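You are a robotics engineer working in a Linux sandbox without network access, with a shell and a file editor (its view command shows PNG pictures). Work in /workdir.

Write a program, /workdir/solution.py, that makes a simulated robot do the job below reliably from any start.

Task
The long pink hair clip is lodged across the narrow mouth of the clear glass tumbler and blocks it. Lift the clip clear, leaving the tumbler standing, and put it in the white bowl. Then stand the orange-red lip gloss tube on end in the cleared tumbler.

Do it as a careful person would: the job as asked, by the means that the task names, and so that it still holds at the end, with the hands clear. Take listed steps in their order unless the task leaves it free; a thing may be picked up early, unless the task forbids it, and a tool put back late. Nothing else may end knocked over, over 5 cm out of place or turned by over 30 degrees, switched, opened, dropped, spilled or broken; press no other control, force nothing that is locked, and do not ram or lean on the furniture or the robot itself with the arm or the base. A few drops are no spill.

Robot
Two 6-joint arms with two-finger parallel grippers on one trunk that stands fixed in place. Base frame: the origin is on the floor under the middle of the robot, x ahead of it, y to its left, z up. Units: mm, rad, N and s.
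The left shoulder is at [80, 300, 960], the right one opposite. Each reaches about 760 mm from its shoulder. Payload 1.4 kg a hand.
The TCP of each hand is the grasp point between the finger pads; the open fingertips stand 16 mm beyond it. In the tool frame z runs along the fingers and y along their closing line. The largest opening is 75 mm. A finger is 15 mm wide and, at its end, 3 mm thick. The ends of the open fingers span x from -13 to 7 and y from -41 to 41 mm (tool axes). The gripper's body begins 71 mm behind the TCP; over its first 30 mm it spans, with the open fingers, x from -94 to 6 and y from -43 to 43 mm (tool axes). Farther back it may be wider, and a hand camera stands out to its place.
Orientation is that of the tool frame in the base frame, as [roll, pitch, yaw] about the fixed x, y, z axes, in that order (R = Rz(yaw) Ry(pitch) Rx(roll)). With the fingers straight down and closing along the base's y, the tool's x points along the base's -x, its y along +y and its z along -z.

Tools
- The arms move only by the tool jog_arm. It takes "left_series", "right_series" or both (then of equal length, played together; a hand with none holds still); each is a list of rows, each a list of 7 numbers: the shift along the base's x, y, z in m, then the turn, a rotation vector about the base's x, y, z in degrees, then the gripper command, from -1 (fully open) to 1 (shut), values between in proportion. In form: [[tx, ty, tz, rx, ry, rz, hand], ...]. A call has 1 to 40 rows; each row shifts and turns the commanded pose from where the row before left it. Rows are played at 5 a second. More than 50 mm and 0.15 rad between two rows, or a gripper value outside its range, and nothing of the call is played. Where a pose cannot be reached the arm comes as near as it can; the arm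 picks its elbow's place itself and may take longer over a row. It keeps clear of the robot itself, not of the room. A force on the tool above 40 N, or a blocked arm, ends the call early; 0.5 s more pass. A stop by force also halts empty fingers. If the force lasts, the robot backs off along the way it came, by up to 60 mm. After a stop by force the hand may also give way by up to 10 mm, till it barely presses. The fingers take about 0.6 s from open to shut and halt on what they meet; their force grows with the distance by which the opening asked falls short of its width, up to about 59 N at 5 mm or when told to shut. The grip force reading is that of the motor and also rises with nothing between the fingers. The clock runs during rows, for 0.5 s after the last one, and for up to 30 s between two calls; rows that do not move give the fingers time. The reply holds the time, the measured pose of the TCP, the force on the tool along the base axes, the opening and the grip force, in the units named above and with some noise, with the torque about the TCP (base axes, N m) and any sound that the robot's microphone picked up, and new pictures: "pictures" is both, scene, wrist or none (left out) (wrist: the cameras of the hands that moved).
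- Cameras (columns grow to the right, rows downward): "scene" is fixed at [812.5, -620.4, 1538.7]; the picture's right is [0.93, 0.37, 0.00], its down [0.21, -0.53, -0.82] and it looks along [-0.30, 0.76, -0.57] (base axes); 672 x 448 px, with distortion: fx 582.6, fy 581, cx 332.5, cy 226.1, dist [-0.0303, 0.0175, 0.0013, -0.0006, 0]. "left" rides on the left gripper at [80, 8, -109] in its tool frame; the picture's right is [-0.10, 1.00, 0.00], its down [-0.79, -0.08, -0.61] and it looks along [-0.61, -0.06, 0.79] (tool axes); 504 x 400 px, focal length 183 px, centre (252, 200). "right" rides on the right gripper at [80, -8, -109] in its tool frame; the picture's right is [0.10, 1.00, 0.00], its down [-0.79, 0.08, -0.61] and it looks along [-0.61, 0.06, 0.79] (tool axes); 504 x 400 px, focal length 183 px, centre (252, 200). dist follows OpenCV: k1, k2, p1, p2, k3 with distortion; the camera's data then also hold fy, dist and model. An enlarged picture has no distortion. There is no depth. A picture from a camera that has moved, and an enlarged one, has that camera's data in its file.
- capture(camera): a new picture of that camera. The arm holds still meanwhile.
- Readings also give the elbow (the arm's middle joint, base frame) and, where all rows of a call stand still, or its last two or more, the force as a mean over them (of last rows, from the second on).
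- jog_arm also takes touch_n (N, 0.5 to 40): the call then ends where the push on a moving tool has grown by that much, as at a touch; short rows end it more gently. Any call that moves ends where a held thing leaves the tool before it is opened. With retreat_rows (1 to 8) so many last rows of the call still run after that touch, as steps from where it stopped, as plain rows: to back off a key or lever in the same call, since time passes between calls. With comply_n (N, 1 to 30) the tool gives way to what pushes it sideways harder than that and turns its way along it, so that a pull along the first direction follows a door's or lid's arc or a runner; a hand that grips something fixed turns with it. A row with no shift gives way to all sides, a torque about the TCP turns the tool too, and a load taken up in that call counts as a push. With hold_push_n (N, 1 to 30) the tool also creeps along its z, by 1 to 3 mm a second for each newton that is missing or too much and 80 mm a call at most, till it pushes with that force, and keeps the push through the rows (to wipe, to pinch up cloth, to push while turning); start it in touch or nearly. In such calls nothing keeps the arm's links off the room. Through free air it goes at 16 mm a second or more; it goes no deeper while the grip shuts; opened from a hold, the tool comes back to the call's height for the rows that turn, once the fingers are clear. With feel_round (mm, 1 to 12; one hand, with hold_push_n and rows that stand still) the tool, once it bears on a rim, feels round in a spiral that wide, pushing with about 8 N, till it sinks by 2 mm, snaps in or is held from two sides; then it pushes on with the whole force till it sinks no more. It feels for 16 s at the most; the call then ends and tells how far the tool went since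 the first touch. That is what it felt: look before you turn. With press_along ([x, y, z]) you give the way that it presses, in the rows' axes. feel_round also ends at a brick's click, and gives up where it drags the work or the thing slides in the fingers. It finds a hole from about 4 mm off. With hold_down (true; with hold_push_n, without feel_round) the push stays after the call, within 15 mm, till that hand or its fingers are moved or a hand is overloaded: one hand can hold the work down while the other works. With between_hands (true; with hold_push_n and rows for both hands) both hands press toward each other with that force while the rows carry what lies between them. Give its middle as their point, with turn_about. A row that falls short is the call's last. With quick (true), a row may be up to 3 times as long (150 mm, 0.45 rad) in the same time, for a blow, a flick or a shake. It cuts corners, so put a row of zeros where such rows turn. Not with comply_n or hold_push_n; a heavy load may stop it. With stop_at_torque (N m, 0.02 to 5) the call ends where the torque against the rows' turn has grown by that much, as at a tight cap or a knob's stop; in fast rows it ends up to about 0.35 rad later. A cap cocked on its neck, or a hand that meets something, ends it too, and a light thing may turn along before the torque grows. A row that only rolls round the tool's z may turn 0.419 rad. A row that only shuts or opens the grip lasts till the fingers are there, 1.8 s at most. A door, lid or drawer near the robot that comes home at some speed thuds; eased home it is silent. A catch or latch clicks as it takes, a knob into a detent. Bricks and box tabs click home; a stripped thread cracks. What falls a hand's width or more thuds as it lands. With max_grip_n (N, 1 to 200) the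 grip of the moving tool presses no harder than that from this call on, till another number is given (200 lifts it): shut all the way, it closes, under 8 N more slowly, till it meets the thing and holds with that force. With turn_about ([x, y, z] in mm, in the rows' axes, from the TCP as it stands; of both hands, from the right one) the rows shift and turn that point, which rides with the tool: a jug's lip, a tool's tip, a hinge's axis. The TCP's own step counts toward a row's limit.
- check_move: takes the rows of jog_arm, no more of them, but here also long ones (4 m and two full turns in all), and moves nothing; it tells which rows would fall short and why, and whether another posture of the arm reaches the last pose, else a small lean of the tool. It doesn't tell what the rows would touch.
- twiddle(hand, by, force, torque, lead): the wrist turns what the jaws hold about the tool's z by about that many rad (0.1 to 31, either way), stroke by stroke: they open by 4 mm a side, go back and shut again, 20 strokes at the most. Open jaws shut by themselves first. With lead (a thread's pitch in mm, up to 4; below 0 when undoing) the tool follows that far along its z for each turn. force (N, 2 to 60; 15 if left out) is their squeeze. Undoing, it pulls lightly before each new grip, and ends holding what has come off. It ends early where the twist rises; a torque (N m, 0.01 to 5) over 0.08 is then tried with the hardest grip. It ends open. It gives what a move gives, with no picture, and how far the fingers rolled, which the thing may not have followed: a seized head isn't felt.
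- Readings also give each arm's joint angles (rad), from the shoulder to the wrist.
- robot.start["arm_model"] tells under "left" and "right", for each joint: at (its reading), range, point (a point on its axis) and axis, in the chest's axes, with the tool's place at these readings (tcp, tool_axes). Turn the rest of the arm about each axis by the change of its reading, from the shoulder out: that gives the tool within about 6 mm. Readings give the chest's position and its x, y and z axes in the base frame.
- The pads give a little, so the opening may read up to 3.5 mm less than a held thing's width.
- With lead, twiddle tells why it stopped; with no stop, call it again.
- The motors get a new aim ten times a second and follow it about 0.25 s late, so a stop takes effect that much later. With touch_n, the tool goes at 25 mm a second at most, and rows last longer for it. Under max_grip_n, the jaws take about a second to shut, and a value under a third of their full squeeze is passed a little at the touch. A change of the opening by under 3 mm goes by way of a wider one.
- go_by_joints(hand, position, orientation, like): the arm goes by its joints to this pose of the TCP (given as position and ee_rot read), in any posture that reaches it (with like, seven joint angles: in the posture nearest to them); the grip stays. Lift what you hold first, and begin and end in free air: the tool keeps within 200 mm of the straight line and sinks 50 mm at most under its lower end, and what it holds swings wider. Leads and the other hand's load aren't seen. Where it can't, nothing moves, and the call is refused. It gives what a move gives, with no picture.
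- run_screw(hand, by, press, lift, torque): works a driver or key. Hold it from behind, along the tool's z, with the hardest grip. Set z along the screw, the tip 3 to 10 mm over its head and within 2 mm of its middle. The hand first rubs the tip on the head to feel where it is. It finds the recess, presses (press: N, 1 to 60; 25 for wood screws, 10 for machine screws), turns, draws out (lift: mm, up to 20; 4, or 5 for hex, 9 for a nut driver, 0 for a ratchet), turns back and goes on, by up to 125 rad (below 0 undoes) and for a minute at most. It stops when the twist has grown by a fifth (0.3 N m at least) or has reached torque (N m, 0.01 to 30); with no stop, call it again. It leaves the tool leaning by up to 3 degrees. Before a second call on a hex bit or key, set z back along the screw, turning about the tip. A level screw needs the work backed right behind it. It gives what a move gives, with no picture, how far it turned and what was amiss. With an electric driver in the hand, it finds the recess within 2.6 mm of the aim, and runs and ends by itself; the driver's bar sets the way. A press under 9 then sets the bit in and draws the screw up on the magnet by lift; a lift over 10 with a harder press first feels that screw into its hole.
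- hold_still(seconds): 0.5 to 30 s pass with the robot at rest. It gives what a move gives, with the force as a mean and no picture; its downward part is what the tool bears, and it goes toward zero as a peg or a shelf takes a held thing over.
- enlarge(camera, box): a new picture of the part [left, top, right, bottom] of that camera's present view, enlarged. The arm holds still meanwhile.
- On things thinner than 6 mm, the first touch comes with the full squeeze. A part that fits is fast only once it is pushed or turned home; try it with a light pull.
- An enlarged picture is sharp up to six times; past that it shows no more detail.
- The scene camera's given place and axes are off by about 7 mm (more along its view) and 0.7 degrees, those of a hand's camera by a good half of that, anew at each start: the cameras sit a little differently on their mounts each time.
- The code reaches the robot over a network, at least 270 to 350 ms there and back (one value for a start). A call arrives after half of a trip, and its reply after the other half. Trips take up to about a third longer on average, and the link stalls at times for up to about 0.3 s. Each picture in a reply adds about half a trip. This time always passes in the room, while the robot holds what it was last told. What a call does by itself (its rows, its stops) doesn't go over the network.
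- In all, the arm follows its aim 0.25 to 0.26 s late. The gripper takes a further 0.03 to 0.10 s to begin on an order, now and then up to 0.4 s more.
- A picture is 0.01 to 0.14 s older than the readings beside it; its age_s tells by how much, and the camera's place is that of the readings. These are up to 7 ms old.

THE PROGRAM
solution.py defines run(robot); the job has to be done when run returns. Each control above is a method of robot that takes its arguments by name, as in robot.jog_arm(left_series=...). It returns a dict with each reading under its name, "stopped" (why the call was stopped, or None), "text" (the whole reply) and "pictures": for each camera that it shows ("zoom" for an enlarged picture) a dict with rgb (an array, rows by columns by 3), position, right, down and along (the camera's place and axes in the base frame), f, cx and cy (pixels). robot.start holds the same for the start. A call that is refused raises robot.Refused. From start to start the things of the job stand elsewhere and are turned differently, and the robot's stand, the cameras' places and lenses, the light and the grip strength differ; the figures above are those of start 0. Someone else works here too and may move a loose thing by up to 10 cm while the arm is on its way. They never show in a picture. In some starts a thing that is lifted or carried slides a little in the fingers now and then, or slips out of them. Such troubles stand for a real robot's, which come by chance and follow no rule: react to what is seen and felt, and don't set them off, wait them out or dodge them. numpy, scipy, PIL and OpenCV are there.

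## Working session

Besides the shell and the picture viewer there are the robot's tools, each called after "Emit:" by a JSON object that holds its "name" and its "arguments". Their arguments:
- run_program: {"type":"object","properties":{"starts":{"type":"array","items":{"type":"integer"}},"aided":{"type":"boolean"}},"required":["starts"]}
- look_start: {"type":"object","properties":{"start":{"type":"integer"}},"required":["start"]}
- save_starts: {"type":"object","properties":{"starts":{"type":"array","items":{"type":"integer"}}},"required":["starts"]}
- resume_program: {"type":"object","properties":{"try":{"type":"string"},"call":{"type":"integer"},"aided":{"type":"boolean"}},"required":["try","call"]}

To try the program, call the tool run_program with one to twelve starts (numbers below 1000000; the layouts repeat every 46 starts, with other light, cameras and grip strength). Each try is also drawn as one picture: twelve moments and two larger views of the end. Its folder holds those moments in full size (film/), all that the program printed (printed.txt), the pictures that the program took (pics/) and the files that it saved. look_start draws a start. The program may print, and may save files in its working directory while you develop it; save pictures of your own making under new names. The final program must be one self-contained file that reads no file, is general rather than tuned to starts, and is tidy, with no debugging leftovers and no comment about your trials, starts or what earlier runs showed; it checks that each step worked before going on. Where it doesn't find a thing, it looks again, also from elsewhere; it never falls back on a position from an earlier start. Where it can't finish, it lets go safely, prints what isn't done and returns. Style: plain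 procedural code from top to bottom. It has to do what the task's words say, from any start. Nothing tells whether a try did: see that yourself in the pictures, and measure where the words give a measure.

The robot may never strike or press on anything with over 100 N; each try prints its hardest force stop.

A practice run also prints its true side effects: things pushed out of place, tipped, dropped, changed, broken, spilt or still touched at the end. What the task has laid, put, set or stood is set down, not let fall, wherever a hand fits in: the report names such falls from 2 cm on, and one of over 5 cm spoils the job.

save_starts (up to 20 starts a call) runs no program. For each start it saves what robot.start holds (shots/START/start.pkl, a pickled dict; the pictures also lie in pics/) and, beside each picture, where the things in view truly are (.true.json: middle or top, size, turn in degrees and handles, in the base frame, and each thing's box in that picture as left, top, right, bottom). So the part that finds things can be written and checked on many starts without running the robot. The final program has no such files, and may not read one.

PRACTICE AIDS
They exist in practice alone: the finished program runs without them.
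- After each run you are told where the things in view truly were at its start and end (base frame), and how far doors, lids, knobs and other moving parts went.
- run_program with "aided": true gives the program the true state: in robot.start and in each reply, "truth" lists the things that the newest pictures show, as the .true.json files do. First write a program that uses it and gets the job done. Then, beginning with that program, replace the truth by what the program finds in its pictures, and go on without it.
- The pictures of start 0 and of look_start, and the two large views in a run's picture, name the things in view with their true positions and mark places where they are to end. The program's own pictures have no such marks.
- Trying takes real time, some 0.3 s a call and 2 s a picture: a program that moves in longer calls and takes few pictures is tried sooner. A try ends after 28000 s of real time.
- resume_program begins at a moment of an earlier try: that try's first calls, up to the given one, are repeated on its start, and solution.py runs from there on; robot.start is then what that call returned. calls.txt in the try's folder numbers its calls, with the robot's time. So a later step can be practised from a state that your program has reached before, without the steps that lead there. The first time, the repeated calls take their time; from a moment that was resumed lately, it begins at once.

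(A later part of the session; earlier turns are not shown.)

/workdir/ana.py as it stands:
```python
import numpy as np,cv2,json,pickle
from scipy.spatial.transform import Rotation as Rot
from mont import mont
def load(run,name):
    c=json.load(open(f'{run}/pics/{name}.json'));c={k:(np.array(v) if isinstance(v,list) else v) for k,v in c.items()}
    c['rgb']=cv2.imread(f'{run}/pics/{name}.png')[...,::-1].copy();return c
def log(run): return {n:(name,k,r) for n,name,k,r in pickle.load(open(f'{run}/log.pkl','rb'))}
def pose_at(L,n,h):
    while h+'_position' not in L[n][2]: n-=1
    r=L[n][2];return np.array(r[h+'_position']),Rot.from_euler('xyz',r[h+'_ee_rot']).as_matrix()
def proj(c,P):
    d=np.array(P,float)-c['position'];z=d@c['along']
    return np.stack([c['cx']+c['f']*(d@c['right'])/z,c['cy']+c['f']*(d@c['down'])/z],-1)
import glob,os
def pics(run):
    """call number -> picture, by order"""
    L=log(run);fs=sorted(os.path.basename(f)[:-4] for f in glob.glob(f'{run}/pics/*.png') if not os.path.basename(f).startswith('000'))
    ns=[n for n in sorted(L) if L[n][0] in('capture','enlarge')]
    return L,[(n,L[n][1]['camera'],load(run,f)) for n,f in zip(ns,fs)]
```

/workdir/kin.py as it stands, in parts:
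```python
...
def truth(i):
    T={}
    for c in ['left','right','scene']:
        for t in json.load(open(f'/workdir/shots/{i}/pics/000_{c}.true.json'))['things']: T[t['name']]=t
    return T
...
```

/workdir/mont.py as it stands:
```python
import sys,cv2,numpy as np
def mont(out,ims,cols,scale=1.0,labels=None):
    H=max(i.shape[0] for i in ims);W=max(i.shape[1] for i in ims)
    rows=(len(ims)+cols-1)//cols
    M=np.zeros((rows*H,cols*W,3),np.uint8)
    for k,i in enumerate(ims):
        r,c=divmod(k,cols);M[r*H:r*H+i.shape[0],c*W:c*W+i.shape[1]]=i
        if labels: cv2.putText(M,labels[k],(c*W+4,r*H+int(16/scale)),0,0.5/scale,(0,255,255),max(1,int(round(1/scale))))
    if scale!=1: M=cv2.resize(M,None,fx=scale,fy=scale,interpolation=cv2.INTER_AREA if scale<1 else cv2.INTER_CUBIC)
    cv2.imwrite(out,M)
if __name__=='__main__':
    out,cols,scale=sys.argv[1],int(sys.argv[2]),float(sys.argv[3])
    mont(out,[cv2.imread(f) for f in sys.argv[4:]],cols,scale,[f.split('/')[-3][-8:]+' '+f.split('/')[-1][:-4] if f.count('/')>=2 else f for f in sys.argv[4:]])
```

```bash
cd /workdir && mkdir -p src && cat > src/10_head.py <<'E'
"""Lift the hair clip off the tumbler, lay it in the bowl, stand the lip gloss in the tumbler.

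Poses are 4 x 4 matrices in the base frame, in mm. The pose of a thing has its origin in the
middle of its underside; z points up through it, and y runs along the clip.
"""
import itertools

import cv2
import numpy as np
from scipy.spatial.transform import Rotation

COUNTER = 820.0
WORK_AREA = ((440.0, 920.0), (-330.0, 560.0))
UP = np.array([0.0, 0.0, 1.0])

TUMBLER_RADIUS, TUMBLER_HEIGHT, TUMBLER_FLOOR = 38.3, 92.0, 10.0
BOWL_RADIUS, BOWL_HEIGHT = 51.5, 46.0
TUBE_RADIUS, TUBE_LENGTH, TUBE_FOOT = 14.0, 118.0, 22.0


E
cat > src/20_geom.py <<'E'
# ---------------------------------------------------------------- geometry

def make_pose(position=(0, 0, 0), rotation=np.eye(3)):
    position, rotation = np.asarray(position, float), np.asarray(rotation, float)
    pose = np.zeros(np.broadcast_shapes(position.shape[:-1], rotation.shape[:-2]) + (4, 4))
    pose[..., :3, :3], pose[..., :3, 3], pose[..., 3, 3] = rotation, position, 1.0
    return pose


def turn(axes, degrees):
    """Rotation matrix or matrices from Euler angles."""
    return Rotation.from_euler(axes, degrees, degrees=True).as_matrix()


def twist(degrees):
    """Rotation matrix or matrices from a rotation vector."""
    return Rotation.from_rotvec(degrees, degrees=True).as_matrix()


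def place(pose, points):
    """Points given in a pose's own frame, in the frame around it."""
    points = np.asarray(points, float)
    if points.ndim == 1:
        return pose[..., :3, :3] @ points + pose[..., :3, 3]
    return points @ np.swapaxes(pose[..., :3, :3], -1, -2) + pose[..., None, :3, 3]


def shifted(pose, shift):
    return make_pose(pose[..., :3, 3] + shift, pose[..., :3, :3])


def nudged(pose, change, pivot=(0, 0, 0)):
    """The pose shifted by change[:3] and turned by change[3:6] about one of its own points."""
    rotation = twist(change[3:6]) @ pose[:3, :3]
    return make_pose(place(pose, pivot) + change[:3] - rotation @ pivot, rotation)


def difference(start, end):
    """Shift (mm) and rotation vector (degrees) that lead from one pose to the other."""
    spin = Rotation.from_matrix(end[:3, :3] @ start[:3, :3].T).as_rotvec(degrees=True)
    return end[:3, 3] - start[:3, 3], spin


def length(vector):
    return np.linalg.norm(vector, axis=-1)


def lean(pose):
    """Angle between a pose's z and the vertical, in degrees."""
    return np.degrees(np.arccos(np.clip(pose[..., 2, 2], -1, 1)))


def grid(*values):
    """All combinations of the values, one to a row."""
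    return np.stack(np.meshgrid(*values, indexing="ij"), -1).reshape(-1, len(values)).astype(float)


def circle(radius, height, count=32):
    angle = np.arange(count) * 2 * np.pi / count
    return np.column_stack([radius * np.cos(angle), radius * np.sin(angle), np.full(count, height)])


def arch(side, rise, opened, count=13):
    """Middle line of one of the clip's two combs, from the hinge to the free end."""
    t = np.linspace(0, 1, count)
    line = np.column_stack([np.full(count, side), -88 * t, rise * np.sin(np.pi * t)])
    return line @ turn("x", -opened).T + (0, 44, 6)


def comb(line, radius=4.6):
    """Points round a comb's back and down its teeth to the plate."""
    along = np.gradient(line, axis=0)
    normal = np.cross(along / length(along)[:, None], (1, 0, 0))
    rings = [line + c[0] * np.array([1, 0, 0]) + c[1] * normal for c in circle(radius, 0, 10)]
    return np.vstack(rings + [[(line[0, 0], -38, 2), (line[0, 0], 38, 2)]])


LOW_ARCH, HIGH_ARCH = arch(-4.6, 8.5, 0.0), arch(4.6, 19.0, 10.0)

# What the cameras see of each thing, as convex parts.
OUTLINES = {
    "clip": [grid((-11, 11), (-45.7, 45.7), (0.3, 3)), comb(LOW_ARCH), comb(HIGH_ARCH)],
    "tube": [np.vstack([circle(r, z) for r, z in
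                        ((14, TUBE_FOOT), (14, 109), (13, 113), (10.5, 116.3), (6, TUBE_LENGTH))])],
    "bowl": [circle(BOWL_RADIUS, BOWL_HEIGHT - 0.5, 64)],
    "tumbler": [circle(TUMBLER_RADIUS, TUMBLER_HEIGHT - 1, 64)],
}
MIDDLES = {"clip": (0, 0, 14), "tube": (0, 0, 70), "bowl": (0, 0, 45), "tumbler": (0, 0, 91)}


E
cat > src/30_vision.py <<'E'
# ---------------------------------------------------------------- pictures

def camera_pose(picture):
    axes = np.column_stack([picture["right"], picture["down"], picture["along"]])
    return make_pose(picture["position"], Rotation.from_matrix(axes).as_matrix())


def make_camera(picture, pose=None):
    height, width = picture["rgb"].shape[:2]
    return {"pose": camera_pose(picture) if pose is None else pose,
            "focal": np.array([picture["f"], picture.get("fy", picture["f"])], float),
            "centre": np.array([picture["cx"], picture["cy"]], float) - 0.5,
            "dist": np.asarray(picture.get("dist", np.zeros(5)), float),
            "size": np.array([width, height])}


def project(camera, points):
    """Pixel of each point."""
    local = (np.asarray(points, float) - camera["pose"][:3, 3]) @ camera["pose"][:3, :3]
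    flat = local[..., :2] / np.maximum(local[..., 2:], 5.0)
    if camera["dist"].any():
        r2 = np.minimum((flat ** 2).sum(-1, keepdims=True), 1.5)
        flat = flat * (1 + camera["dist"][0] * r2 + camera["dist"][1] * r2 ** 2)
    return flat * camera["focal"] + camera["centre"]


def back_project(camera, pixel, height):
    """The point at the given height that shows at a pixel."""
    flat = (np.asarray(pixel, float) - camera["centre"]) / camera["focal"]
    r2 = flat @ flat
    flat = flat / (1 + camera["dist"][0] * r2 + camera["dist"][1] * r2 ** 2)
    ray, eye = camera["pose"][:3, :3] @ (*flat, 1.0), camera["pose"][:3, 3]
    return eye + ray * (eye[2] - height) / max(-ray[2], 1e-3)


def in_picture(camera, points):
    pixels = project(camera, points)
    ahead = (points - camera["pose"][:3, 3]) @ camera["pose"][:3, 2] > 10
    return ahead & np.all((pixels >= 0) & (pixels <= camera["size"] - 1), axis=-1)


def pixels_per_mm(camera, point):
    return camera["focal"][0] / max((point - camera["pose"][:3, 3]) @ camera["pose"][:3, 2], 30.0)


def sample(image, pixels):
    pixels = np.asarray(pixels, np.float32)
    rows = pixels.reshape(pixels.shape[0], -1, 2)
    values = cv2.remap(image, rows, None, cv2.INTER_LINEAR, borderMode=cv2.BORDER_REPLICATE)
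    return values.reshape(pixels.shape[:-1] + image.shape[2:])


def make_view(picture, pose=None):
    """A camera with its picture as hue, saturation and value, the counter being grey of value 1."""
    view = make_camera(picture, pose)
    rgb = cv2.GaussianBlur(np.asarray(picture["rgb"], np.float32), (0, 0), 0.8)
    spots = grid(np.arange(520, 900, 6), np.arange(-300, 500, 6), [COUNTER])
    spots = spots[in_picture(view, spots)]
    colours = sample(rgb, project(view, spots)) if len(spots) > 80 else rgb[::8, ::8].reshape(-1, 3)
    grey = (np.ptp(colours, axis=1) < 0.27 * colours.max(1)) & (colours.max(1) > 72)
    colours = (colours[grey] if grey.sum() > 20 else colours) + 1
    level = colours.mean(1, keepdims=True)
    rgb = (rgb / (np.median(colours / level, 0) * np.median(level))).astype(np.float32)
    hue, saturation, value = cv2.split(cv2.cvtColor(rgb, cv2.COLOR_RGB2HSV))
    view.update(hue=(hue + 180) % 360 - 180, saturation=saturation, value=value,
                paleness=rgb.min(2), rgb=picture["rgb"])
    return view


def disc(radius):
    size = 2 * max(1, int(round(radius))) + 1
    return cv2.getStructuringElement(cv2.MORPH_ELLIPSE, (size, size))


def colour_mask(view, name):
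    hue, saturation, value = view["hue"], view["saturation"], view["value"]
    if name == "tube":
        mask = (hue > -3) & (hue < 34) & (saturation > 0.5) & (value > 0.5)
    else:
        mask = (hue > -11) & (hue < 20) & (saturation > 0.21) & (value > 0.3)
        mask &= saturation < np.where(value > 0.9, 0.56, 0.7)
    return mask.astype(np.uint8)


def silhouette(view, parts, pose):
    mask = np.zeros(view["size"][::-1], np.uint8)
    for part in parts:
        pixels = np.clip(project(view, place(pose, part)), -4000, 4000)
        cv2.fillConvexPoly(mask, cv2.convexHull(np.round(pixels).astype(np.int32)), 1)
    return mask


def outline_distance(view, parts, pose, pixels):
    """How far each pixel lies outside the outline of the parts; negative inside."""
    nearest = np.full(len(pixels), np.inf)
    for part in parts:
        corners = project(view, place(pose, part))
        hull = corners[cv2.convexHull(corners.astype(np.float32), returnPoints=False).ravel()]
        edge = np.roll(hull, -1, 0) - hull
        normal = edge[:, ::-1] * (1, -1) / (length(edge)[:, None] + 1e-9)
        nearest = np.minimum(nearest, (pixels @ normal.T - (hull * normal).sum(1)).max(1))
    return nearest


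def fit(misfit, spread, scales=(6, 4, 2.5, 1.5, 1, 0.7, 0.7, 0.7)):
    """Robust least squares: the values, each within about its spread, that make misfit small."""
    spread = np.asarray(spread, float)
    values = np.zeros(len(spread))
    for scale in scales:
        miss = misfit(values)
        slope = np.column_stack([(misfit(values + step) - miss) / 0.05
                                 for step in np.eye(len(spread)) * 0.05])
        weight = 60 / len(miss) / (scale ** 2 + miss ** 2) / (1 + (miss / (3 * scale)) ** 2)
        normal = slope.T @ (slope * weight[:, None]) + np.diag(spread ** -2)
        values = values - np.linalg.solve(normal, slope.T @ (weight * miss) + values / spread ** 2)
    return values


def mask_edge(view, mask, hidden=None, count=260):
    """Pixels along the outer edge of a mask, without those at the border or beside hidden ones."""
    contours = cv2.findContours(mask, cv2.RETR_EXTERNAL, cv2.CHAIN_APPROX_NONE)[0]
    pixels = np.vstack([np.zeros((0, 2), int)] + [contour[:, 0] for contour in contours])
    keep = np.all((pixels > 1) & (pixels < view["size"] - 2), axis=1)
    if hidden is not None:
        keep &= hidden[pixels[:, 1], pixels[:, 0]] == 0
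    pixels = pixels[keep]
    return pixels[::max(1, len(pixels) // count)].astype(float)


def coloured_patch(view, name, pose, slack):
    """Mask and edge of the thing's colour within slack mm of where the thing is expected."""
    scale = pixels_per_mm(view, place(pose, MIDDLES[name]))
    away = cv2.distanceTransform(1 - silhouette(view, OUTLINES[name], pose), cv2.DIST_L2, 3) / scale
    mask = cv2.morphologyEx(colour_mask(view, name), cv2.MORPH_OPEN, disc(0.4 * scale))
    mask = cv2.morphologyEx(mask * (away < slack), cv2.MORPH_CLOSE, disc(1.5 * scale))
    mask = cv2.morphologyEx(mask, cv2.MORPH_OPEN, disc(1.2 * scale))
    count, labels, stats, _ = cv2.connectedComponentsWithStats(mask)
    if count > 1:
        mask = (labels == 1 + stats[1:, cv2.CC_STAT_AREA].argmax()).astype(np.uint8)
    dark = ((view["value"] < 0.5) & (mask == 0)).astype(np.uint8)
    dark = cv2.morphologyEx(dark, cv2.MORPH_OPEN, disc(1.3 * scale))
    hidden = cv2.dilate(dark | (away >= slack), disc(1 + 0.8 * scale))
    return mask, dark, mask_edge(view, mask, hidden)


def ring_normals(pixels):
    tangent = np.roll(pixels, -1, 0) - np.roll(pixels, 1, 0)
    normal = tangent[:, ::-1] * (1, -1) / (length(tangent)[:, None] + 1e-9)
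    return normal * np.sign(((pixels - pixels.mean(0)) * normal).sum())


def rim_edge(view, name, pose, slack):
    """Pixels on the bowl's pale rim or the tumbler's dark one, sought within slack mm."""
    middle, eye = place(pose, MIDDLES[name]), view["pose"][:3, 3]
    full_scale = pixels_per_mm(view, middle)
    shrink = min(1.0, 1.6 / full_scale)
    scale = full_scale * shrink
    image = cv2.resize(view["paleness"], None, fx=shrink, fy=shrink, interpolation=cv2.INTER_AREA)
    image = cv2.GaussianBlur(np.log(image + 0.25), (0, 0), 0.65 * scale)

    def derivative(dx, dy):
        return cv2.Sobel(image, cv2.CV_32F, dx, dy) * scale ** (dx + dy) / (8, 4)[dx + dy - 1]

    ways = circle(1, 0, 24)[:, :2]
    if name == "bowl":
        gx, gy = derivative(1, 0), derivative(0, 1)
        maps = [(-x * gx - y * gy - 0.5 * abs(y * gx - x * gy)) / 0.09 for x, y in ways]
    else:
        xx, xy, yy = derivative(2, 0), derivative(1, 1), derivative(0, 2)
        across = [x * x * xx + 2 * x * y * xy + y * y * yy for x, y in ways]
        maps = [(bend - abs(xx + yy - bend)) / 0.16 for bend in across]
    maps = [np.clip(answer, 0, None).astype(np.float32) for answer in maps]

    reach = int(slack * scale)
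    lenient = [cv2.dilate(np.minimum(answer, 1), disc(1)) for answer in maps]
    close = length(middle - eye) < 600
    sideways = np.cross(middle - eye, UP) / length(np.cross(middle - eye, UP))
    best = (-1, None)
    for farther, tipped in grid(np.arange(-4, 5) * 0.025 if close else (-0.025, 0, 0.025),
                                np.arange(-6, 7, 2) if close else (-2, 0, 2)):
        trial = nudged(pose, np.r_[farther * (middle - eye), tipped * sideways], MIDDLES[name])
        ring = (project(view, place(trial, OUTLINES[name][0])) + 0.5) * shrink - 0.5
        votes = np.zeros((2 * reach + 1, 2 * reach + 1), np.float32)
        for (u, v), way in zip(np.round(ring).astype(int) - reach,
                               (ring_normals(ring) @ ways.T).argmax(1)):
            part = lenient[way][max(v, 0):max(v + len(votes), 0), max(u, 0):max(u + len(votes), 0)]
            votes[max(-v, 0):, max(-u, 0):][:part.shape[0], :part.shape[1]] += part
        _, score, _, offset = cv2.minMaxLoc(cv2.GaussianBlur(votes, (3, 3), 0))
        if score > best[0]:
            best = (score, ring + offset - reach)

    ring, found = best[1], []
    steps = np.linspace(-2, 2, 21) * scale
    for pixel, normal in zip(ring, ring_normals(ring)):
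        line = pixel + steps[:, None] * normal
        band = line[:, None] + np.linspace(-1, 1, 5)[:, None] * scale * normal[::-1] * (1, -1)
        answer = sample(maps[(ways @ normal).argmax()], band).mean(1)
        if answer.max() > 0.45 and np.all((pixel > 2) & (pixel < np.array(image.shape[::-1]) - 3)):
            found.append((line[answer.argmax()] + 0.5) / shrink - 0.5)
    return np.reshape(found, (-1, 2))


def match(view, name, guesses, slack, spread):
    """Fit a thing to a picture from each guess. Gives the best pose and how well it fits, 0 to 1."""
    parts, middle = OUTLINES[name], MIDDLES[name]
    scale = pixels_per_mm(view, place(guesses[0], middle))
    coloured = name in ("clip", "tube")
    if coloured:
        mask, dark, pixels = coloured_patch(view, name, guesses[0], slack)
    else:
        pixels = rim_edge(view, name, guesses[0], slack)
    if len(pixels) < 20:
        return guesses[0], 0.0

    def refine(guess, pixels, **options):
        def misfit(change):
            pose = nudged(guess, change, middle)
            return outline_distance(view, parts, pose, pixels) / scale - change[6]

        change = fit(misfit, (*spread, 0.3 if coloured else 0.05), **options)
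        closeness = np.exp(-0.5 * misfit(change) ** 2)
        pose = nudged(guess, change, middle)
        if not coloured:
            return closeness.sum() / len(parts[0]), pose, guess
        shown = (silhouette(view, parts, pose) > 0) & (dark == 0)
        filled = (mask[shown].sum() + 1) / (shown.sum() + 100 * scale ** 2)
        return closeness.mean() * min(1.0, filled / 0.75), pose, guess

    if len(guesses) > 3:
        rough = [refine(guess, pixels[::3], scales=(10, 6, 3, 2, 1.2)) for guess in guesses]
        guesses = [guess for _, _, guess in sorted(rough, key=lambda item: -item[0])[:3]]
    quality, pose, _ = max((refine(guess, pixels) for guess in guesses), key=lambda item: item[0])
    debug_match(view, name, pose, pixels, quality)  # DEBUG
    return pose, float(quality)


E
cat > dev/dbg.py <<'E'
DBG = {"ims": [], "n": 0, "save": True}
def debug_match(view, name, pose, pixels, quality, parts=None):
    im = np.ascontiguousarray(np.asarray(view["rgb"])[..., ::-1]).copy()
    cs = cv2.findContours(silhouette(view, parts or OUTLINES[name], pose), cv2.RETR_EXTERNAL, cv2.CHAIN_APPROX_NONE)[0]
    cv2.drawContours(im, cs, -1, (0, 255, 0), 1)
    for u, v in pixels: cv2.circle(im, (int(round(u)), int(round(v))), 1, (255, 0, 0), -1)
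    if im.shape[1] < 600: im = im[::-1, ::-1].copy()
    else: im = cv2.resize(im, (504, 336), interpolation=cv2.INTER_AREA)
    DBG["n"] += 1
    cv2.putText(im, "%d %s %.2f" % (DBG["n"], name, quality), (4, 28), 0, 1.0, (0, 255, 255), 2)
    if DBG["save"]: cv2.imwrite("fit_%03d.jpg" % DBG["n"], im)
    else: DBG["ims"].append(im)
E
cat > vlib.py <<'E'
import glob
exec(''.join(open(f).read() for f in sorted(glob.glob('/workdir/src/*.py')))+open('/workdir/dev/dbg.py').read())
DBG['save']=False
np.set_printoptions(suppress=True,linewidth=200,precision=2)
E
cat > t1.py <<'E'
from ana import *
from vlib import *
import time
NM={'clip':'banana hair clip','tube':'lip gloss tube','bowl':'mixing dish','tumbler':'tumbler'}
def tp(T,name):
    t=T[NM[name]];return make_pose([*t['centre'][:2],t['foot_top_z'][0]],turn('z',t['yaw']))
if __name__=='__main__':
  for s in (6,3,17,35):
    L,P=pics(f'runs/005_start{s}');T={t['name']:t for t in L[0][2]['truth']}
    for n,cam,c in P:
        names={1:['clip','tumbler'],2:['bowl'],3:['tube'],7:['tube'],11:['tube'],13:['bowl'],16:['clip'],18:['clip'],20:['clip','tumbler'],22:['clip']}.get(n,[])
        for name in names:
            t0=time.time();v=make_view(c);g=tp(T,name)
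            pose,q=match(v,name,[g],25,(20,20,.1,.3,.3,20) if cam=='scene' else (15,15,10,4,4,10))
            d,w=difference(g,pose);print(s,n,cam,name,'q %.2f'%q,place(pose,MIDDLES[name])-place(g,MIDDLES[name]),w,'%.1fs'%(time.time()-t0))
  mont('v/a.png',DBG['ims'][:36],9,0.44)
E
python3 t1.py
```

```text
6 1 scene clip q 0.15 [-5.18  5.04 -0.  ] [-0.04 -0.01 -9.33] 0.1s
6 1 scene tumbler q 0.61 [-9.64 15.71  0.  ] [ 0.05  0.2  16.7 ] 0.1s
6 2 scene bowl q 0.98 [-9.63 14.02  0.  ] [0.3  0.2  1.76] 0.1s
6 3 scene tube q 0.93 [-9.91 15.47 -0.  ] [-0.13  0.07  5.51] 0.0s
6 7 right tube q 0.94 [ 6.77 -0.24 12.91] [-2.86 -1.93 -4.77] 0.0s
6 11 left tube q 0.87 [ 6.76 -7.1   5.9 ] [ 0.17 -0.93  7.34] 0.0s
6 13 left bowl q 0.97 [ 5.43 -0.09 -0.71] [-0.29 -1.78 -0.06] 0.1s
6 16 left clip q 0.93 [ 8.13 -1.67 -4.81] [ 0.08  5.43 -2.77] 0.1s
6 18 left clip q 0.94 [2.88 1.81 1.54] [-3.97  2.53 -3.63] 0.1s
6 20 left clip q 0.88 [-0.4   2.6   5.64] [-2.73  2.49 -8.36] 0.1s
6 20 left tumbler q 0.60 [3.71 0.05 0.35] [1.48 2.8  2.5 ] 0.1s
6 22 left clip q 0.86 [ 1.06 -1.16  4.28] [ 0.87 -0.24 -0.69] 0.1s
3 1 scene clip q 0.85 [-4.04 -2.85  0.  ] [-0.02  0.01 -0.63] 0.1s
3 1 scene tumbler q 0.64 [-2.73 -4.01  0.  ] [0.25 0.01 4.11] 0.1s
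3 2 scene bowl q 0.93 [-4.6  -3.06  0.  ] [  0.1    0.17 -18.38] 0.1s
3 3 scene tube q 0.90 [-4.35  0.52 -0.  ] [-0.   -0.08  7.86] 0.0s
3 7 right tube q 0.94 [10.48  6.43 10.52] [-0.56  0.46  8.88] 0.0s
3 11 left tube q 0.86 [ 13.09 -17.5   18.05] [-1.1  -2.86  5.28] 0.0s
3 13 left bowl q 0.98 [11.19 -3.5  15.29] [-0.55 -4.13  0.39] 0.1s
3 16 left clip q 0.88 [5.37 0.43 7.86] [ 5.43 -4.99 -1.54] 0.0s
3 18 left clip q 0.97 [ 8.17 -3.06  5.45] [-1.07 -2.61 -0.87] 0.0s
3 20 left clip q 0.95 [ 4.32 -2.02 15.53] [-1.09 -4.25 -0.78] 0.1s
3 20 left tumbler q 0.80 [ 5.42 -1.95 14.76] [-0.01 -4.13  2.92] 0.1s
3 22 left clip q 0.92 [ 7.43 -2.33  4.24] [-6.51 -2.5  -3.  ] 0.0s
17 1 scene clip q 0.77 [4.27 2.38 0.  ] [-0.11  0.01  0.08] 0.1s
17 1 scene tumbler q 0.37 [ 2.9  -0.13  0.  ] [ -0.11   0.15 -15.99] 0.1s
17 2 scene bowl q 0.88 [ 5.96 -1.81  0.02] [  0.56  -0.26 -22.67] 0.1s
17 3 scene tube q 0.87 [ 7.94 -1.03  0.  ] [-0.3   0.13 12.13] 0.1s
17 7 right tube q 0.98 [10.94 -4.35 -5.56] [-1.93 -2.76  3.08] 0.0s
17 11 left tube q 0.96 [  8.61 -10.34   8.76] [-1.13 -2.89 -2.96] 0.0s
17 13 left bowl q 0.75 [0.01 1.03 9.73] [ 0.53 -2.06  0.61] 0.1s
17 16 left clip q 0.87 [1.29 5.04 6.15] [ 5.92 -2.83  0.36] 0.1s
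17 18 left clip q 0.96 [2.07 1.14 6.95] [0.72 0.03 1.05] 0.1s
17 20 left clip q 0.97 [ 0.21  2.41 10.71] [-0.98 -2.09  1.26] 0.1s
17 20 left tumbler q 0.75 [-0.49  1.94  9.98] [ 0.08 -1.33  4.16] 0.1s
17 22 left clip q 0.93 [2.4  1.   7.18] [-6.26 -1.21 -2.47] 0.1s
35 1 scene clip q 0.91 [-15.76  -2.53   0.  ] [-0.03 -0.01  0.75] 0.1s
35 1 scene tumbler q 0.74 [-16.82  -1.78   0.01] [ -0.19  -0.24 -27.67] 0.1s
35 2 scene bowl q 0.80 [-17.18  -3.34   0.01] [-0.32  0.15 -8.98] 0.1s
35 3 scene tube q 0.75 [-15.68  -3.91   0.  ] [ 0.09  0.44 -2.59] 0.0s
35 7 right tube q 0.97 [1.95 6.21 1.48] [-0.33 -2.19  0.66] 0.0s
35 11 left tube q 0.01 [11.03  3.35 12.43] [-3.34  2.53 -0.25] 0.0s
35 13 left bowl q 0.95 [  6.19 -21.02   9.74] [-5.48 -1.42 -0.31] 0.1s
35 16 left clip q 0.05 [-8.24  1.25  6.66] [ 2.58 -3.81  1.59] 0.1s
35 18 left clip q 0.91 [ 4.11 -8.87 15.86] [-2.57 -2.17  1.9 ] 0.0s
35 20 left clip q 0.87 [ 3.22 -7.77 17.98] [-2.92 -2.96  1.38] 0.0s
35 20 left tumbler q 0.04 [ 5.33 -3.7   3.1 ] [-0.15 -0.4   0.88] 0.1s
35 22 left clip q 0.88 [  7.73 -14.46  13.28] [-0.43 -2.76  6.09] 0.0s
```

View /workdir/v/a.png

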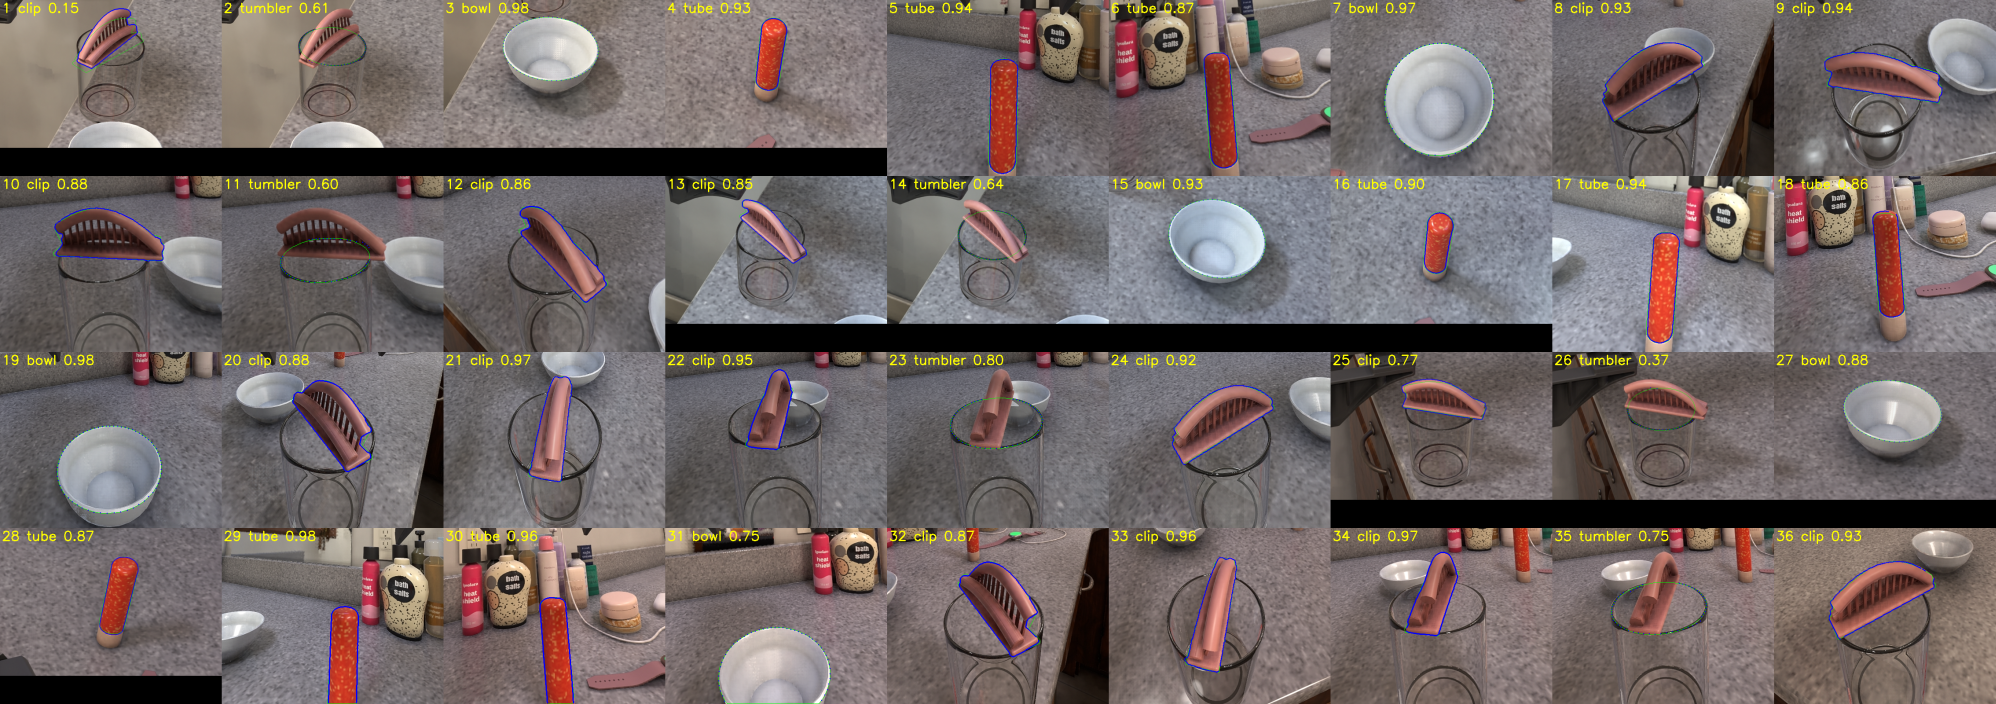

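```bash
cd /workdir && python3 - <<'E'
s=open('src/30_vision.py').read()
s=s.replace('''def fit(misfit, spread, scales=(6, 4, 2.5, 1.5, 1, 0.7, 0.7, 0.7)):''','''def fit(misfit, spread, start=0.0, scales=(6, 4, 2.5, 1.5, 1, 0.7, 0.7, 0.7, 0.7)):''')
s=s.replace("values = np.zeros(len(spread))\n","values = np.zeros(len(spread)) + start\n")
s=s.replace("    return np.reshape(found, (-1, 2))\n","    return np.reshape(found, (-1, 2)), (ring.mean(0) + 0.5) / shrink - 0.5\n")
s=s.replace('"""Pixels on the bowl\'s pale rim or the tumbler\'s dark one, sought within slack mm."""','"""Pixels on the bowl\'s pale rim or the tumbler\'s dark one within slack mm, and its middle."""')
a=s.index("def match(")
s=s[:a]+'''def centroid(mask):
    moments = cv2.moments(mask, True)
    return np.array([moments["m10"], moments["m01"]]) / max(moments["m00"], 1)


def match(view, name, guesses, slack, spread):
    """Fit a thing to a picture from each guess. Gives the best pose and how well it fits, 0 to 1."""
    parts, middle = OUTLINES[name], MIDDLES[name]
    scale = pixels_per_mm(view, place(guesses[0], middle))
    coloured = name in ("clip", "tube")
    spread = (*spread, 0.3 if coloured else 0.05)
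    if coloured:
        mask, dark, pixels = coloured_patch(view, name, guesses[0], slack)
    else:
        pixels, rim_middle = rim_edge(view, name, guesses[0], slack)
    if len(pixels) < 20:
        debug_match(view, name, guesses[0], pixels, 0)  # DEBUG
        return guesses[0], 0.0

    def first_step(guess):
        if not coloured:
            offset = rim_middle - project(view, place(guess, parts[0])).mean(0)
        elif slack > 8:
            offset = centroid(mask) - centroid(silhouette(view, parts, guess) * (1 - dark))
        else:
            return 0.0
        aim = project(view, place(guess, middle)) + offset
        return fit(lambda change: (project(view, place(guess, middle) + change[:3]) - aim) / scale,
                   spread, scales=(30, 10, 3))

    def refine(guess, pixels, **options):
        def misfit(change):
            pose = nudged(guess, change, middle)
            return outline_distance(view, parts, pose, pixels) / scale - change[6]

        change = fit(misfit, spread, first_step(guess), **options)
        closeness = np.exp(-0.5 * misfit(change) ** 2)
        pose = nudged(guess, change, middle)
        if not coloured:
            return closeness.sum() / len(parts[0]), pose, guess
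        shown = (silhouette(view, parts, pose) > 0) & (dark == 0)
        filled = (mask[shown].sum() + 1) / (shown.sum() + 100 * scale ** 2)
        return closeness.mean() * min(1.0, filled / 0.75), pose, guess

    if len(guesses) > 3:
        rough = [refine(guess, pixels[::3], scales=(6, 4, 2.5, 1.5, 1)) for guess in guesses]
        guesses = [guess for _, _, guess in sorted(rough, key=lambda item: -item[0])[:3]]
    quality, pose, _ = max((refine(guess, pixels) for guess in guesses), key=lambda item: item[0])
    debug_match(view, name, pose, pixels, quality)  # DEBUG
    return pose, float(quality)


'''
open('src/30_vision.py','w').write(s)
E
cat > t2.py <<'E'
from t1 import *
import vlib
from scipy.optimize import least_squares
from scipy.sparse import lil_matrix
data={'clip':[],'tube':[]}
for s in (6,3,17,35):
    L,P=pics(f'runs/005_start{s}');T={t['name']:t for t in L[0][2]['truth']}
    for n,cam,c in P:
        for name in {1:['clip'],3:['tube'],7:['tube'],11:['tube'],16:['clip'],18:['clip'],20:['clip'],22:['clip']}.get(n,[]):
            v=make_view(c);g=tp(T,name)
            pose,q=match(v,name,[g],35,(20,20,.1,.3,.3,20) if cam=='scene' else (15,15,10,4,4,10))
            if q<0.75: print(s,n,name,q);continue
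            data[name].append((v,pose,coloured_patch(v,name,pose,6)[2],pixels_per_mm(v,pose[:3,3]),cam,difference(g,pose)[1]))
def clipm(a): return [grid((-a[0],a[0]),(-a[1],a[1]),(0.3,a[2])),comb(arch(-4.6,a[3],0),a[6])+[0,0,a[7]],comb(arch(4.6,a[4],a[5]),a[6])+[0,a[9],a[8]]]
def tubem(a): return [np.vstack([circle(r,z) for r,z in ((a[0],22),(a[1],109),(a[2],113),(a[3],116.3),(a[4],118))])]
for name,m,a0,sg in(('clip',clipm,[11,45.7,3,8.5,19,10,4.6,0,0,0],[.3,.1,1,2,3,3,1,1,1,1]),('tube',tubem,[14,14,13,10.5,6],[1,1,2,2,3])):
    D=data[name];k=len(a0)
    def res(x):
        parts=m(x[:k]);o=[(x[:k]-a0)/sg]
        for i,(v,pose,px,sc,cam,w) in enumerate(D):
            ch=x[k+7*i:k+7*i+7]
            o+=[outline_distance(v,parts,nudged(pose,ch,MIDDLES[name]),px)/sc-ch[6],(ch+np.r_[0,0,0,w,0])/np.array((20,20,3,.5,.5,.7,.3) if cam=='scene' else (15,15,15,3,3,3,.3))]
        return np.concatenate(o)
    x0=np.r_[a0,np.zeros(7*len(D))];sp=lil_matrix((len(res(x0)),len(x0)));sp[:,:k]=1;r=k
    for i,d in enumerate(D): sp[r:r+len(d[2])+7,k+7*i:k+7*i+7]=1;r+=len(d[2])+7
    o=least_squares(lambda x:res(x-10),x0+10,jac_sparsity=sp,loss='cauchy',f_scale=0.5,diff_step=2e-3,max_nfev=60)
    print(name,o.x[:k],np.median(abs(res(x0))),np.median(abs(o.fun)),o.x[k+6::7]-10,o.x[:k]-10)
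E
python3 t2.py
```

```text
clip [20.83 55.7  12.1  18.22 28.72 20.5  14.84  9.58 10.16  9.3 ] 0.27941275688565337 0.17208500716363803 [ 0.44  0.17 -0.38 -0.09 -0.26 -0.04 -0.32  0.07 -0.14  0.23  0.8  -0.25  0.09 -0.11  0.08  0.15 -0.4  -0.17 -0.28 -0.29] [10.83 45.7   2.1   8.22 18.72 10.5   4.84 -0.42  0.16 -0.7 ]
tube [22.9  23.6  23.52 20.95 15.63] 0.5716635738903812 0.12380543093152 [-0.41  0.06 -0.21 -0.74 -0.06 -0.15  0.27  0.52  0.45 -0.35  0.53 -0.17] [12.9  13.6  13.52 10.95  5.63]
```

```bash
cd /workdir && sed -i 's/^def tubem.*/def tubem(a): return [np.vstack([circle(r,z) for r,z in ((a[0],22),(a[1],27),(a[2],70),(a[3],110),(a[4],113),(a[5],115.5),(a[6],117.2),(a[7],118))])]/; s/^for name,m,a0,sg in.*/for name,m,a0,sg in(("tube",tubem,[12.9,13.2,13.5,13.6,13.2,11.6,9,5],[1,1,1,1,2,2,3,3]),):/' t2.py && python3 t2.py && python3 - <<'E'
from ana import *
L,P=pics('runs/005_start35')
c=[c for n,_,c in P if n==11][0];c2=[c for n,_,c in P if n==3][0];c3=[c for n,_,c in P if n==36][0]
mont('v/a.png',[c['rgb'][::-1,::-1,::-1][40:390,150:400],c2['rgb'][90:440,260:510,::-1],c3['rgb'][70:420,200:450,::-1]],3,1.6)
E
```

```text
tube [22.93 22.86 23.27 23.65 23.52 22.04 18.5  14.98] 0.36898199264710185 0.12262590736276835 [-0.45  0.04 -0.25 -0.78 -0.09 -0.19  0.22  0.49  0.42 -0.39  0.49 -0.21] [12.93 12.86 13.27 13.65 13.52 12.04  8.5   4.98]
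```

View /workdir/v/a.png

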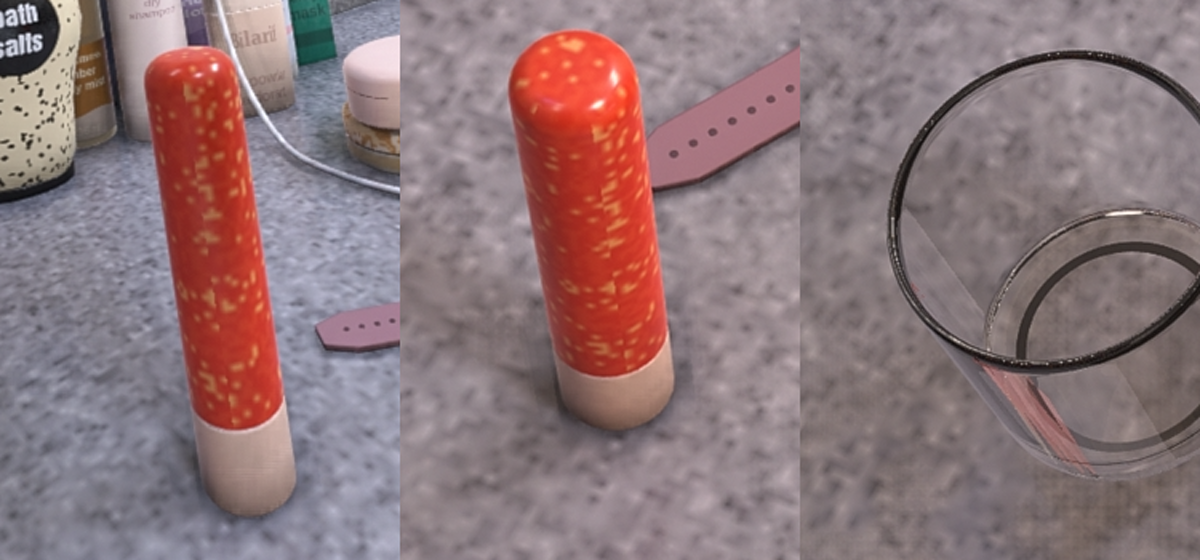

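```bash
cd /workdir && python3 - <<'E'
s=open('src/20_geom.py').read()
a=s.index("LOW_ARCH, HIGH_ARCH")
s=s[:a].replace("radius=4.6","radius=4.8").replace("(0, 44, 6)","(0, 43.6, 6)")+'''def finger(levels, across=(0, 1), through=(0, 1)):
    """Points of the finger on the tool's +y side, its pad at y = 0, at these values of z."""
    stations = (-62, -50, -37, -20, -10, 0, 10, 15.5)
    thickness = np.interp(levels, stations, (24, 22, 17.7, 10.6, 7.5, 5, 3, 2.2))
    edge = np.interp(levels, stations, (-93, -62, -48, -35, -26, -17.5, -8.5, -3.5))
    return np.array([(7 + a * (e - 7), b * t, z) for z, t, e in zip(levels, thickness, edge)
                     for a in across for b in through])


def finger_pair(points, opening):
    """Both fingers' points in the tool frame, for one opening or for many."""
    points = points + np.multiply.outer(opening, [[0, 0.5, 0]])
    return np.concatenate([points, points * (1, -1, 1)], -2)


# What the cameras see of each thing, as convex parts, and the middle of that.
OUTLINES = {
    "clip": [grid((-10.9, 10.9), np.linspace(-45.7, 45.7, 19), (0.3, 2.3)),
             comb(arch(-4.6, 7.9, 0.0)), comb(arch(4.6, 18.8, 10.5))],
    "tube": [np.vstack([circle(r, z) for r, z in ((12.9, TUBE_FOOT), (13.65, 110), (13.5, 113),
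                                                  (12, 115.5), (8.5, 117.2), (5, TUBE_LENGTH))])],
    "bowl": [circle(BOWL_RADIUS, BOWL_HEIGHT - 0.5, 64)],
    "tumbler": [circle(TUMBLER_RADIUS, TUMBLER_HEIGHT - 1, 64)],
}
MIDDLES = {"clip": (0, 0, 14), "tube": (0, 0, 70), "bowl": (0, 0, 45.5), "tumbler": (0, 0, 91)}


'''
open('src/20_geom.py','w').write(s)
E
cat > src/35_search.py <<'E'
def match_fingers(view, tool, opening):
    """The hand camera's pose in the tool frame, from the outline of the dark fingers, and the fit."""
    mount = np.linalg.inv(tool) @ view["pose"]
    view = dict(view, pose=mount)
    parts = [half for levels in ((15.5, 0), (8, -12), (-4, -22), (-16, -50))
             for half in np.split(finger_pair(finger(levels), opening), 2)]
    scale = pixels_per_mm(view, np.zeros(3))
    inside = silhouette(view, parts, np.eye(4))
    level = 0.6 * np.median(view["value"][inside > 0]) + 0.4 * np.median(view["value"][inside == 0])
    mask = (cv2.GaussianBlur(view["value"], (0, 0), 0.4 * scale) < level).astype(np.uint8)
    pixels = mask_edge(view, cv2.morphologyEx(mask, cv2.MORPH_OPEN, disc(0.7 * scale)), count=700)
    front = cv2.dilate(silhouette(view, parts[:6], np.eye(4)), disc(9 * scale))
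    pixels = pixels[front[pixels[:, 1].astype(int), pixels[:, 0].astype(int)] > 0]
    if len(pixels) < 60:
        return mount, 0.0

    def misfit(change):
        moved = dict(view, pose=nudged(mount, change))
        return outline_distance(moved, parts, np.eye(4), pixels) / scale - change[6]

    change = fit(misfit, (3, 3, 3, 0.3, 0.3, 0.3, 0.15))
    quality = float(np.exp(-0.5 * misfit(change) ** 2).mean())
    debug_match(dict(view, pose=nudged(mount, change)), "fingers", np.eye(4), pixels, quality, parts)  # DEBUG
    return nudged(mount, change), quality


def in_work_area(point):
    return all(low < value < high for value, (low, high) in zip(point, WORK_AREA))


def coloured_spots(view, name, height):
    """Points at the given height where a blob of the thing's colour and size shows, best first."""
    mask = cv2.morphologyEx(colour_mask(view, name), cv2.MORPH_CLOSE, disc(1))
    mask = cv2.morphologyEx(mask, cv2.MORPH_OPEN, disc(1))
    count, labels, stats, middles = cv2.connectedComponentsWithStats(mask)
    spots = []
    for label in range(1, count):
        point = back_project(view, middles[label], height)
        area = stats[label, cv2.CC_STAT_AREA] / pixels_per_mm(view, point) ** 2
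        if in_work_area(point) and 250 < area < 6000:
            hue, saturation, value = (np.median(view[key][labels == label])
                                      for key in ("hue", "saturation", "value"))
            odd = (abs(np.log(area / 2000)) + abs(hue - 6) / 10 + 2 * max(0, 0.9 - value)
                   + abs(saturation - (0.74 if name == "tube" else 0.33)) / 0.15)
            spots.append((odd, point))
    return [point for odd, point in sorted(spots, key=lambda spot: spot[0]) if odd < 3.5]


def round_spots(view, name, count=3):
    """Points at the height of the rim where something like that rim shows, best first."""
    pitch = 2.0
    xs, ys = (np.arange(low - 60, high + 60, pitch) for low, high in WORK_AREA)
    points = grid(xs, ys, [COUNTER + MIDDLES[name][2]]).reshape(len(xs), len(ys), 3)
    image = cv2.GaussianBlur(np.log(sample(view["paleness"], project(view, points)) + 0.25), (3, 3), 0)
    shown = in_picture(view, points)
    radius = BOWL_RADIUS if name == "bowl" else TUMBLER_RADIUS
    votes = np.zeros(image.shape)
    for way in circle(1 / pitch, 0, 40)[:, :2]:
        inner, rim, outer = (np.roll(image, -np.round(way * (radius + out)).astype(int), (0, 1))
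                             for out in ((-6, -2, 5) if name == "bowl" else (-5, 0, 5)))
        contrast = rim - outer if name == "bowl" else np.minimum(inner, outer) - rim
        votes += np.clip(contrast, -0.15, 0.15) * shown
    spots = []
    for _ in range(count):
        spots.append(points[np.unravel_index(votes.argmax(), votes.shape)])
        votes[length(points - spots[-1]) < 45] = -np.inf
    return [spot for spot in spots if in_work_area(spot)]


E
cat > t3.py <<'E'
from t1 import *
from kin import truth
for i in range(40):
    d=pickle.load(open(f'shots/{i}/start.pkl','rb'));v=make_view(d['pictures']['scene']);T=truth(i);o=''
    for name in NM:
        if NM[name] not in T: o+=' | none';continue
        m=place(tp(T,name),MIDDLES[name])
        sp=coloured_spots(v,name,m[2]) if name in('clip','tube') else round_spots(v,name)
        e=[int(length(p-m)) for p in sp]
        if not e or e[0]>25 or len(e)>3: o+=f' | {name} {e}'
    if o: print(i,o)
d=pickle.load(open(f'shots/0/start.pkl','rb'));v=make_view(d['pictures']['scene'])
print(back_project(v,(392,172),820),back_project(v,(627,212),820),back_project(v,(230,430),820))
E
python3 t3.py; python3 mont.py v/a.png 4 0.6 shots/{34,24,29,27,32,39,30,23}/pics/000_scene.png
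```

```text
0  | clip [33] | tumbler [265]
1  | tumbler []
2  | tumbler [483, 16, 134]
5  | tumbler [447, 106, 17]
7  | tumbler [523, 355]
8  | tumbler [466]
10  | clip [27]
12  | clip [10, 371, 412, 312]
15  | clip [16, 606, 518, 496]
17  | clip [0, 449, 498, 410] | tumbler [427, 438, 77]
18  | tumbler [176, 478]
20  | tumbler [308]
22  | clip [26, 451] | tumbler [213, 82, 419]
23  | clip [15, 509, 662, 565] | tumbler [483, 474]
24  | clip [10, 317, 383, 490, 490]
26  | clip [27, 428, 610] | tumbler [343, 390]
28  | clip [28, 471, 436, 371]
29  | clip [5, 422, 529, 257]
30  | clip [41, 540] | tube [27] | bowl [31] | tumbler [38]
31  | tumbler []
39  | clip [31, 456, 482] | bowl [26, 145]
[480.68 615.27 820.  ] [1026.44  637.77  820.  ] [ 484.18 -193.87  820.  ]
```

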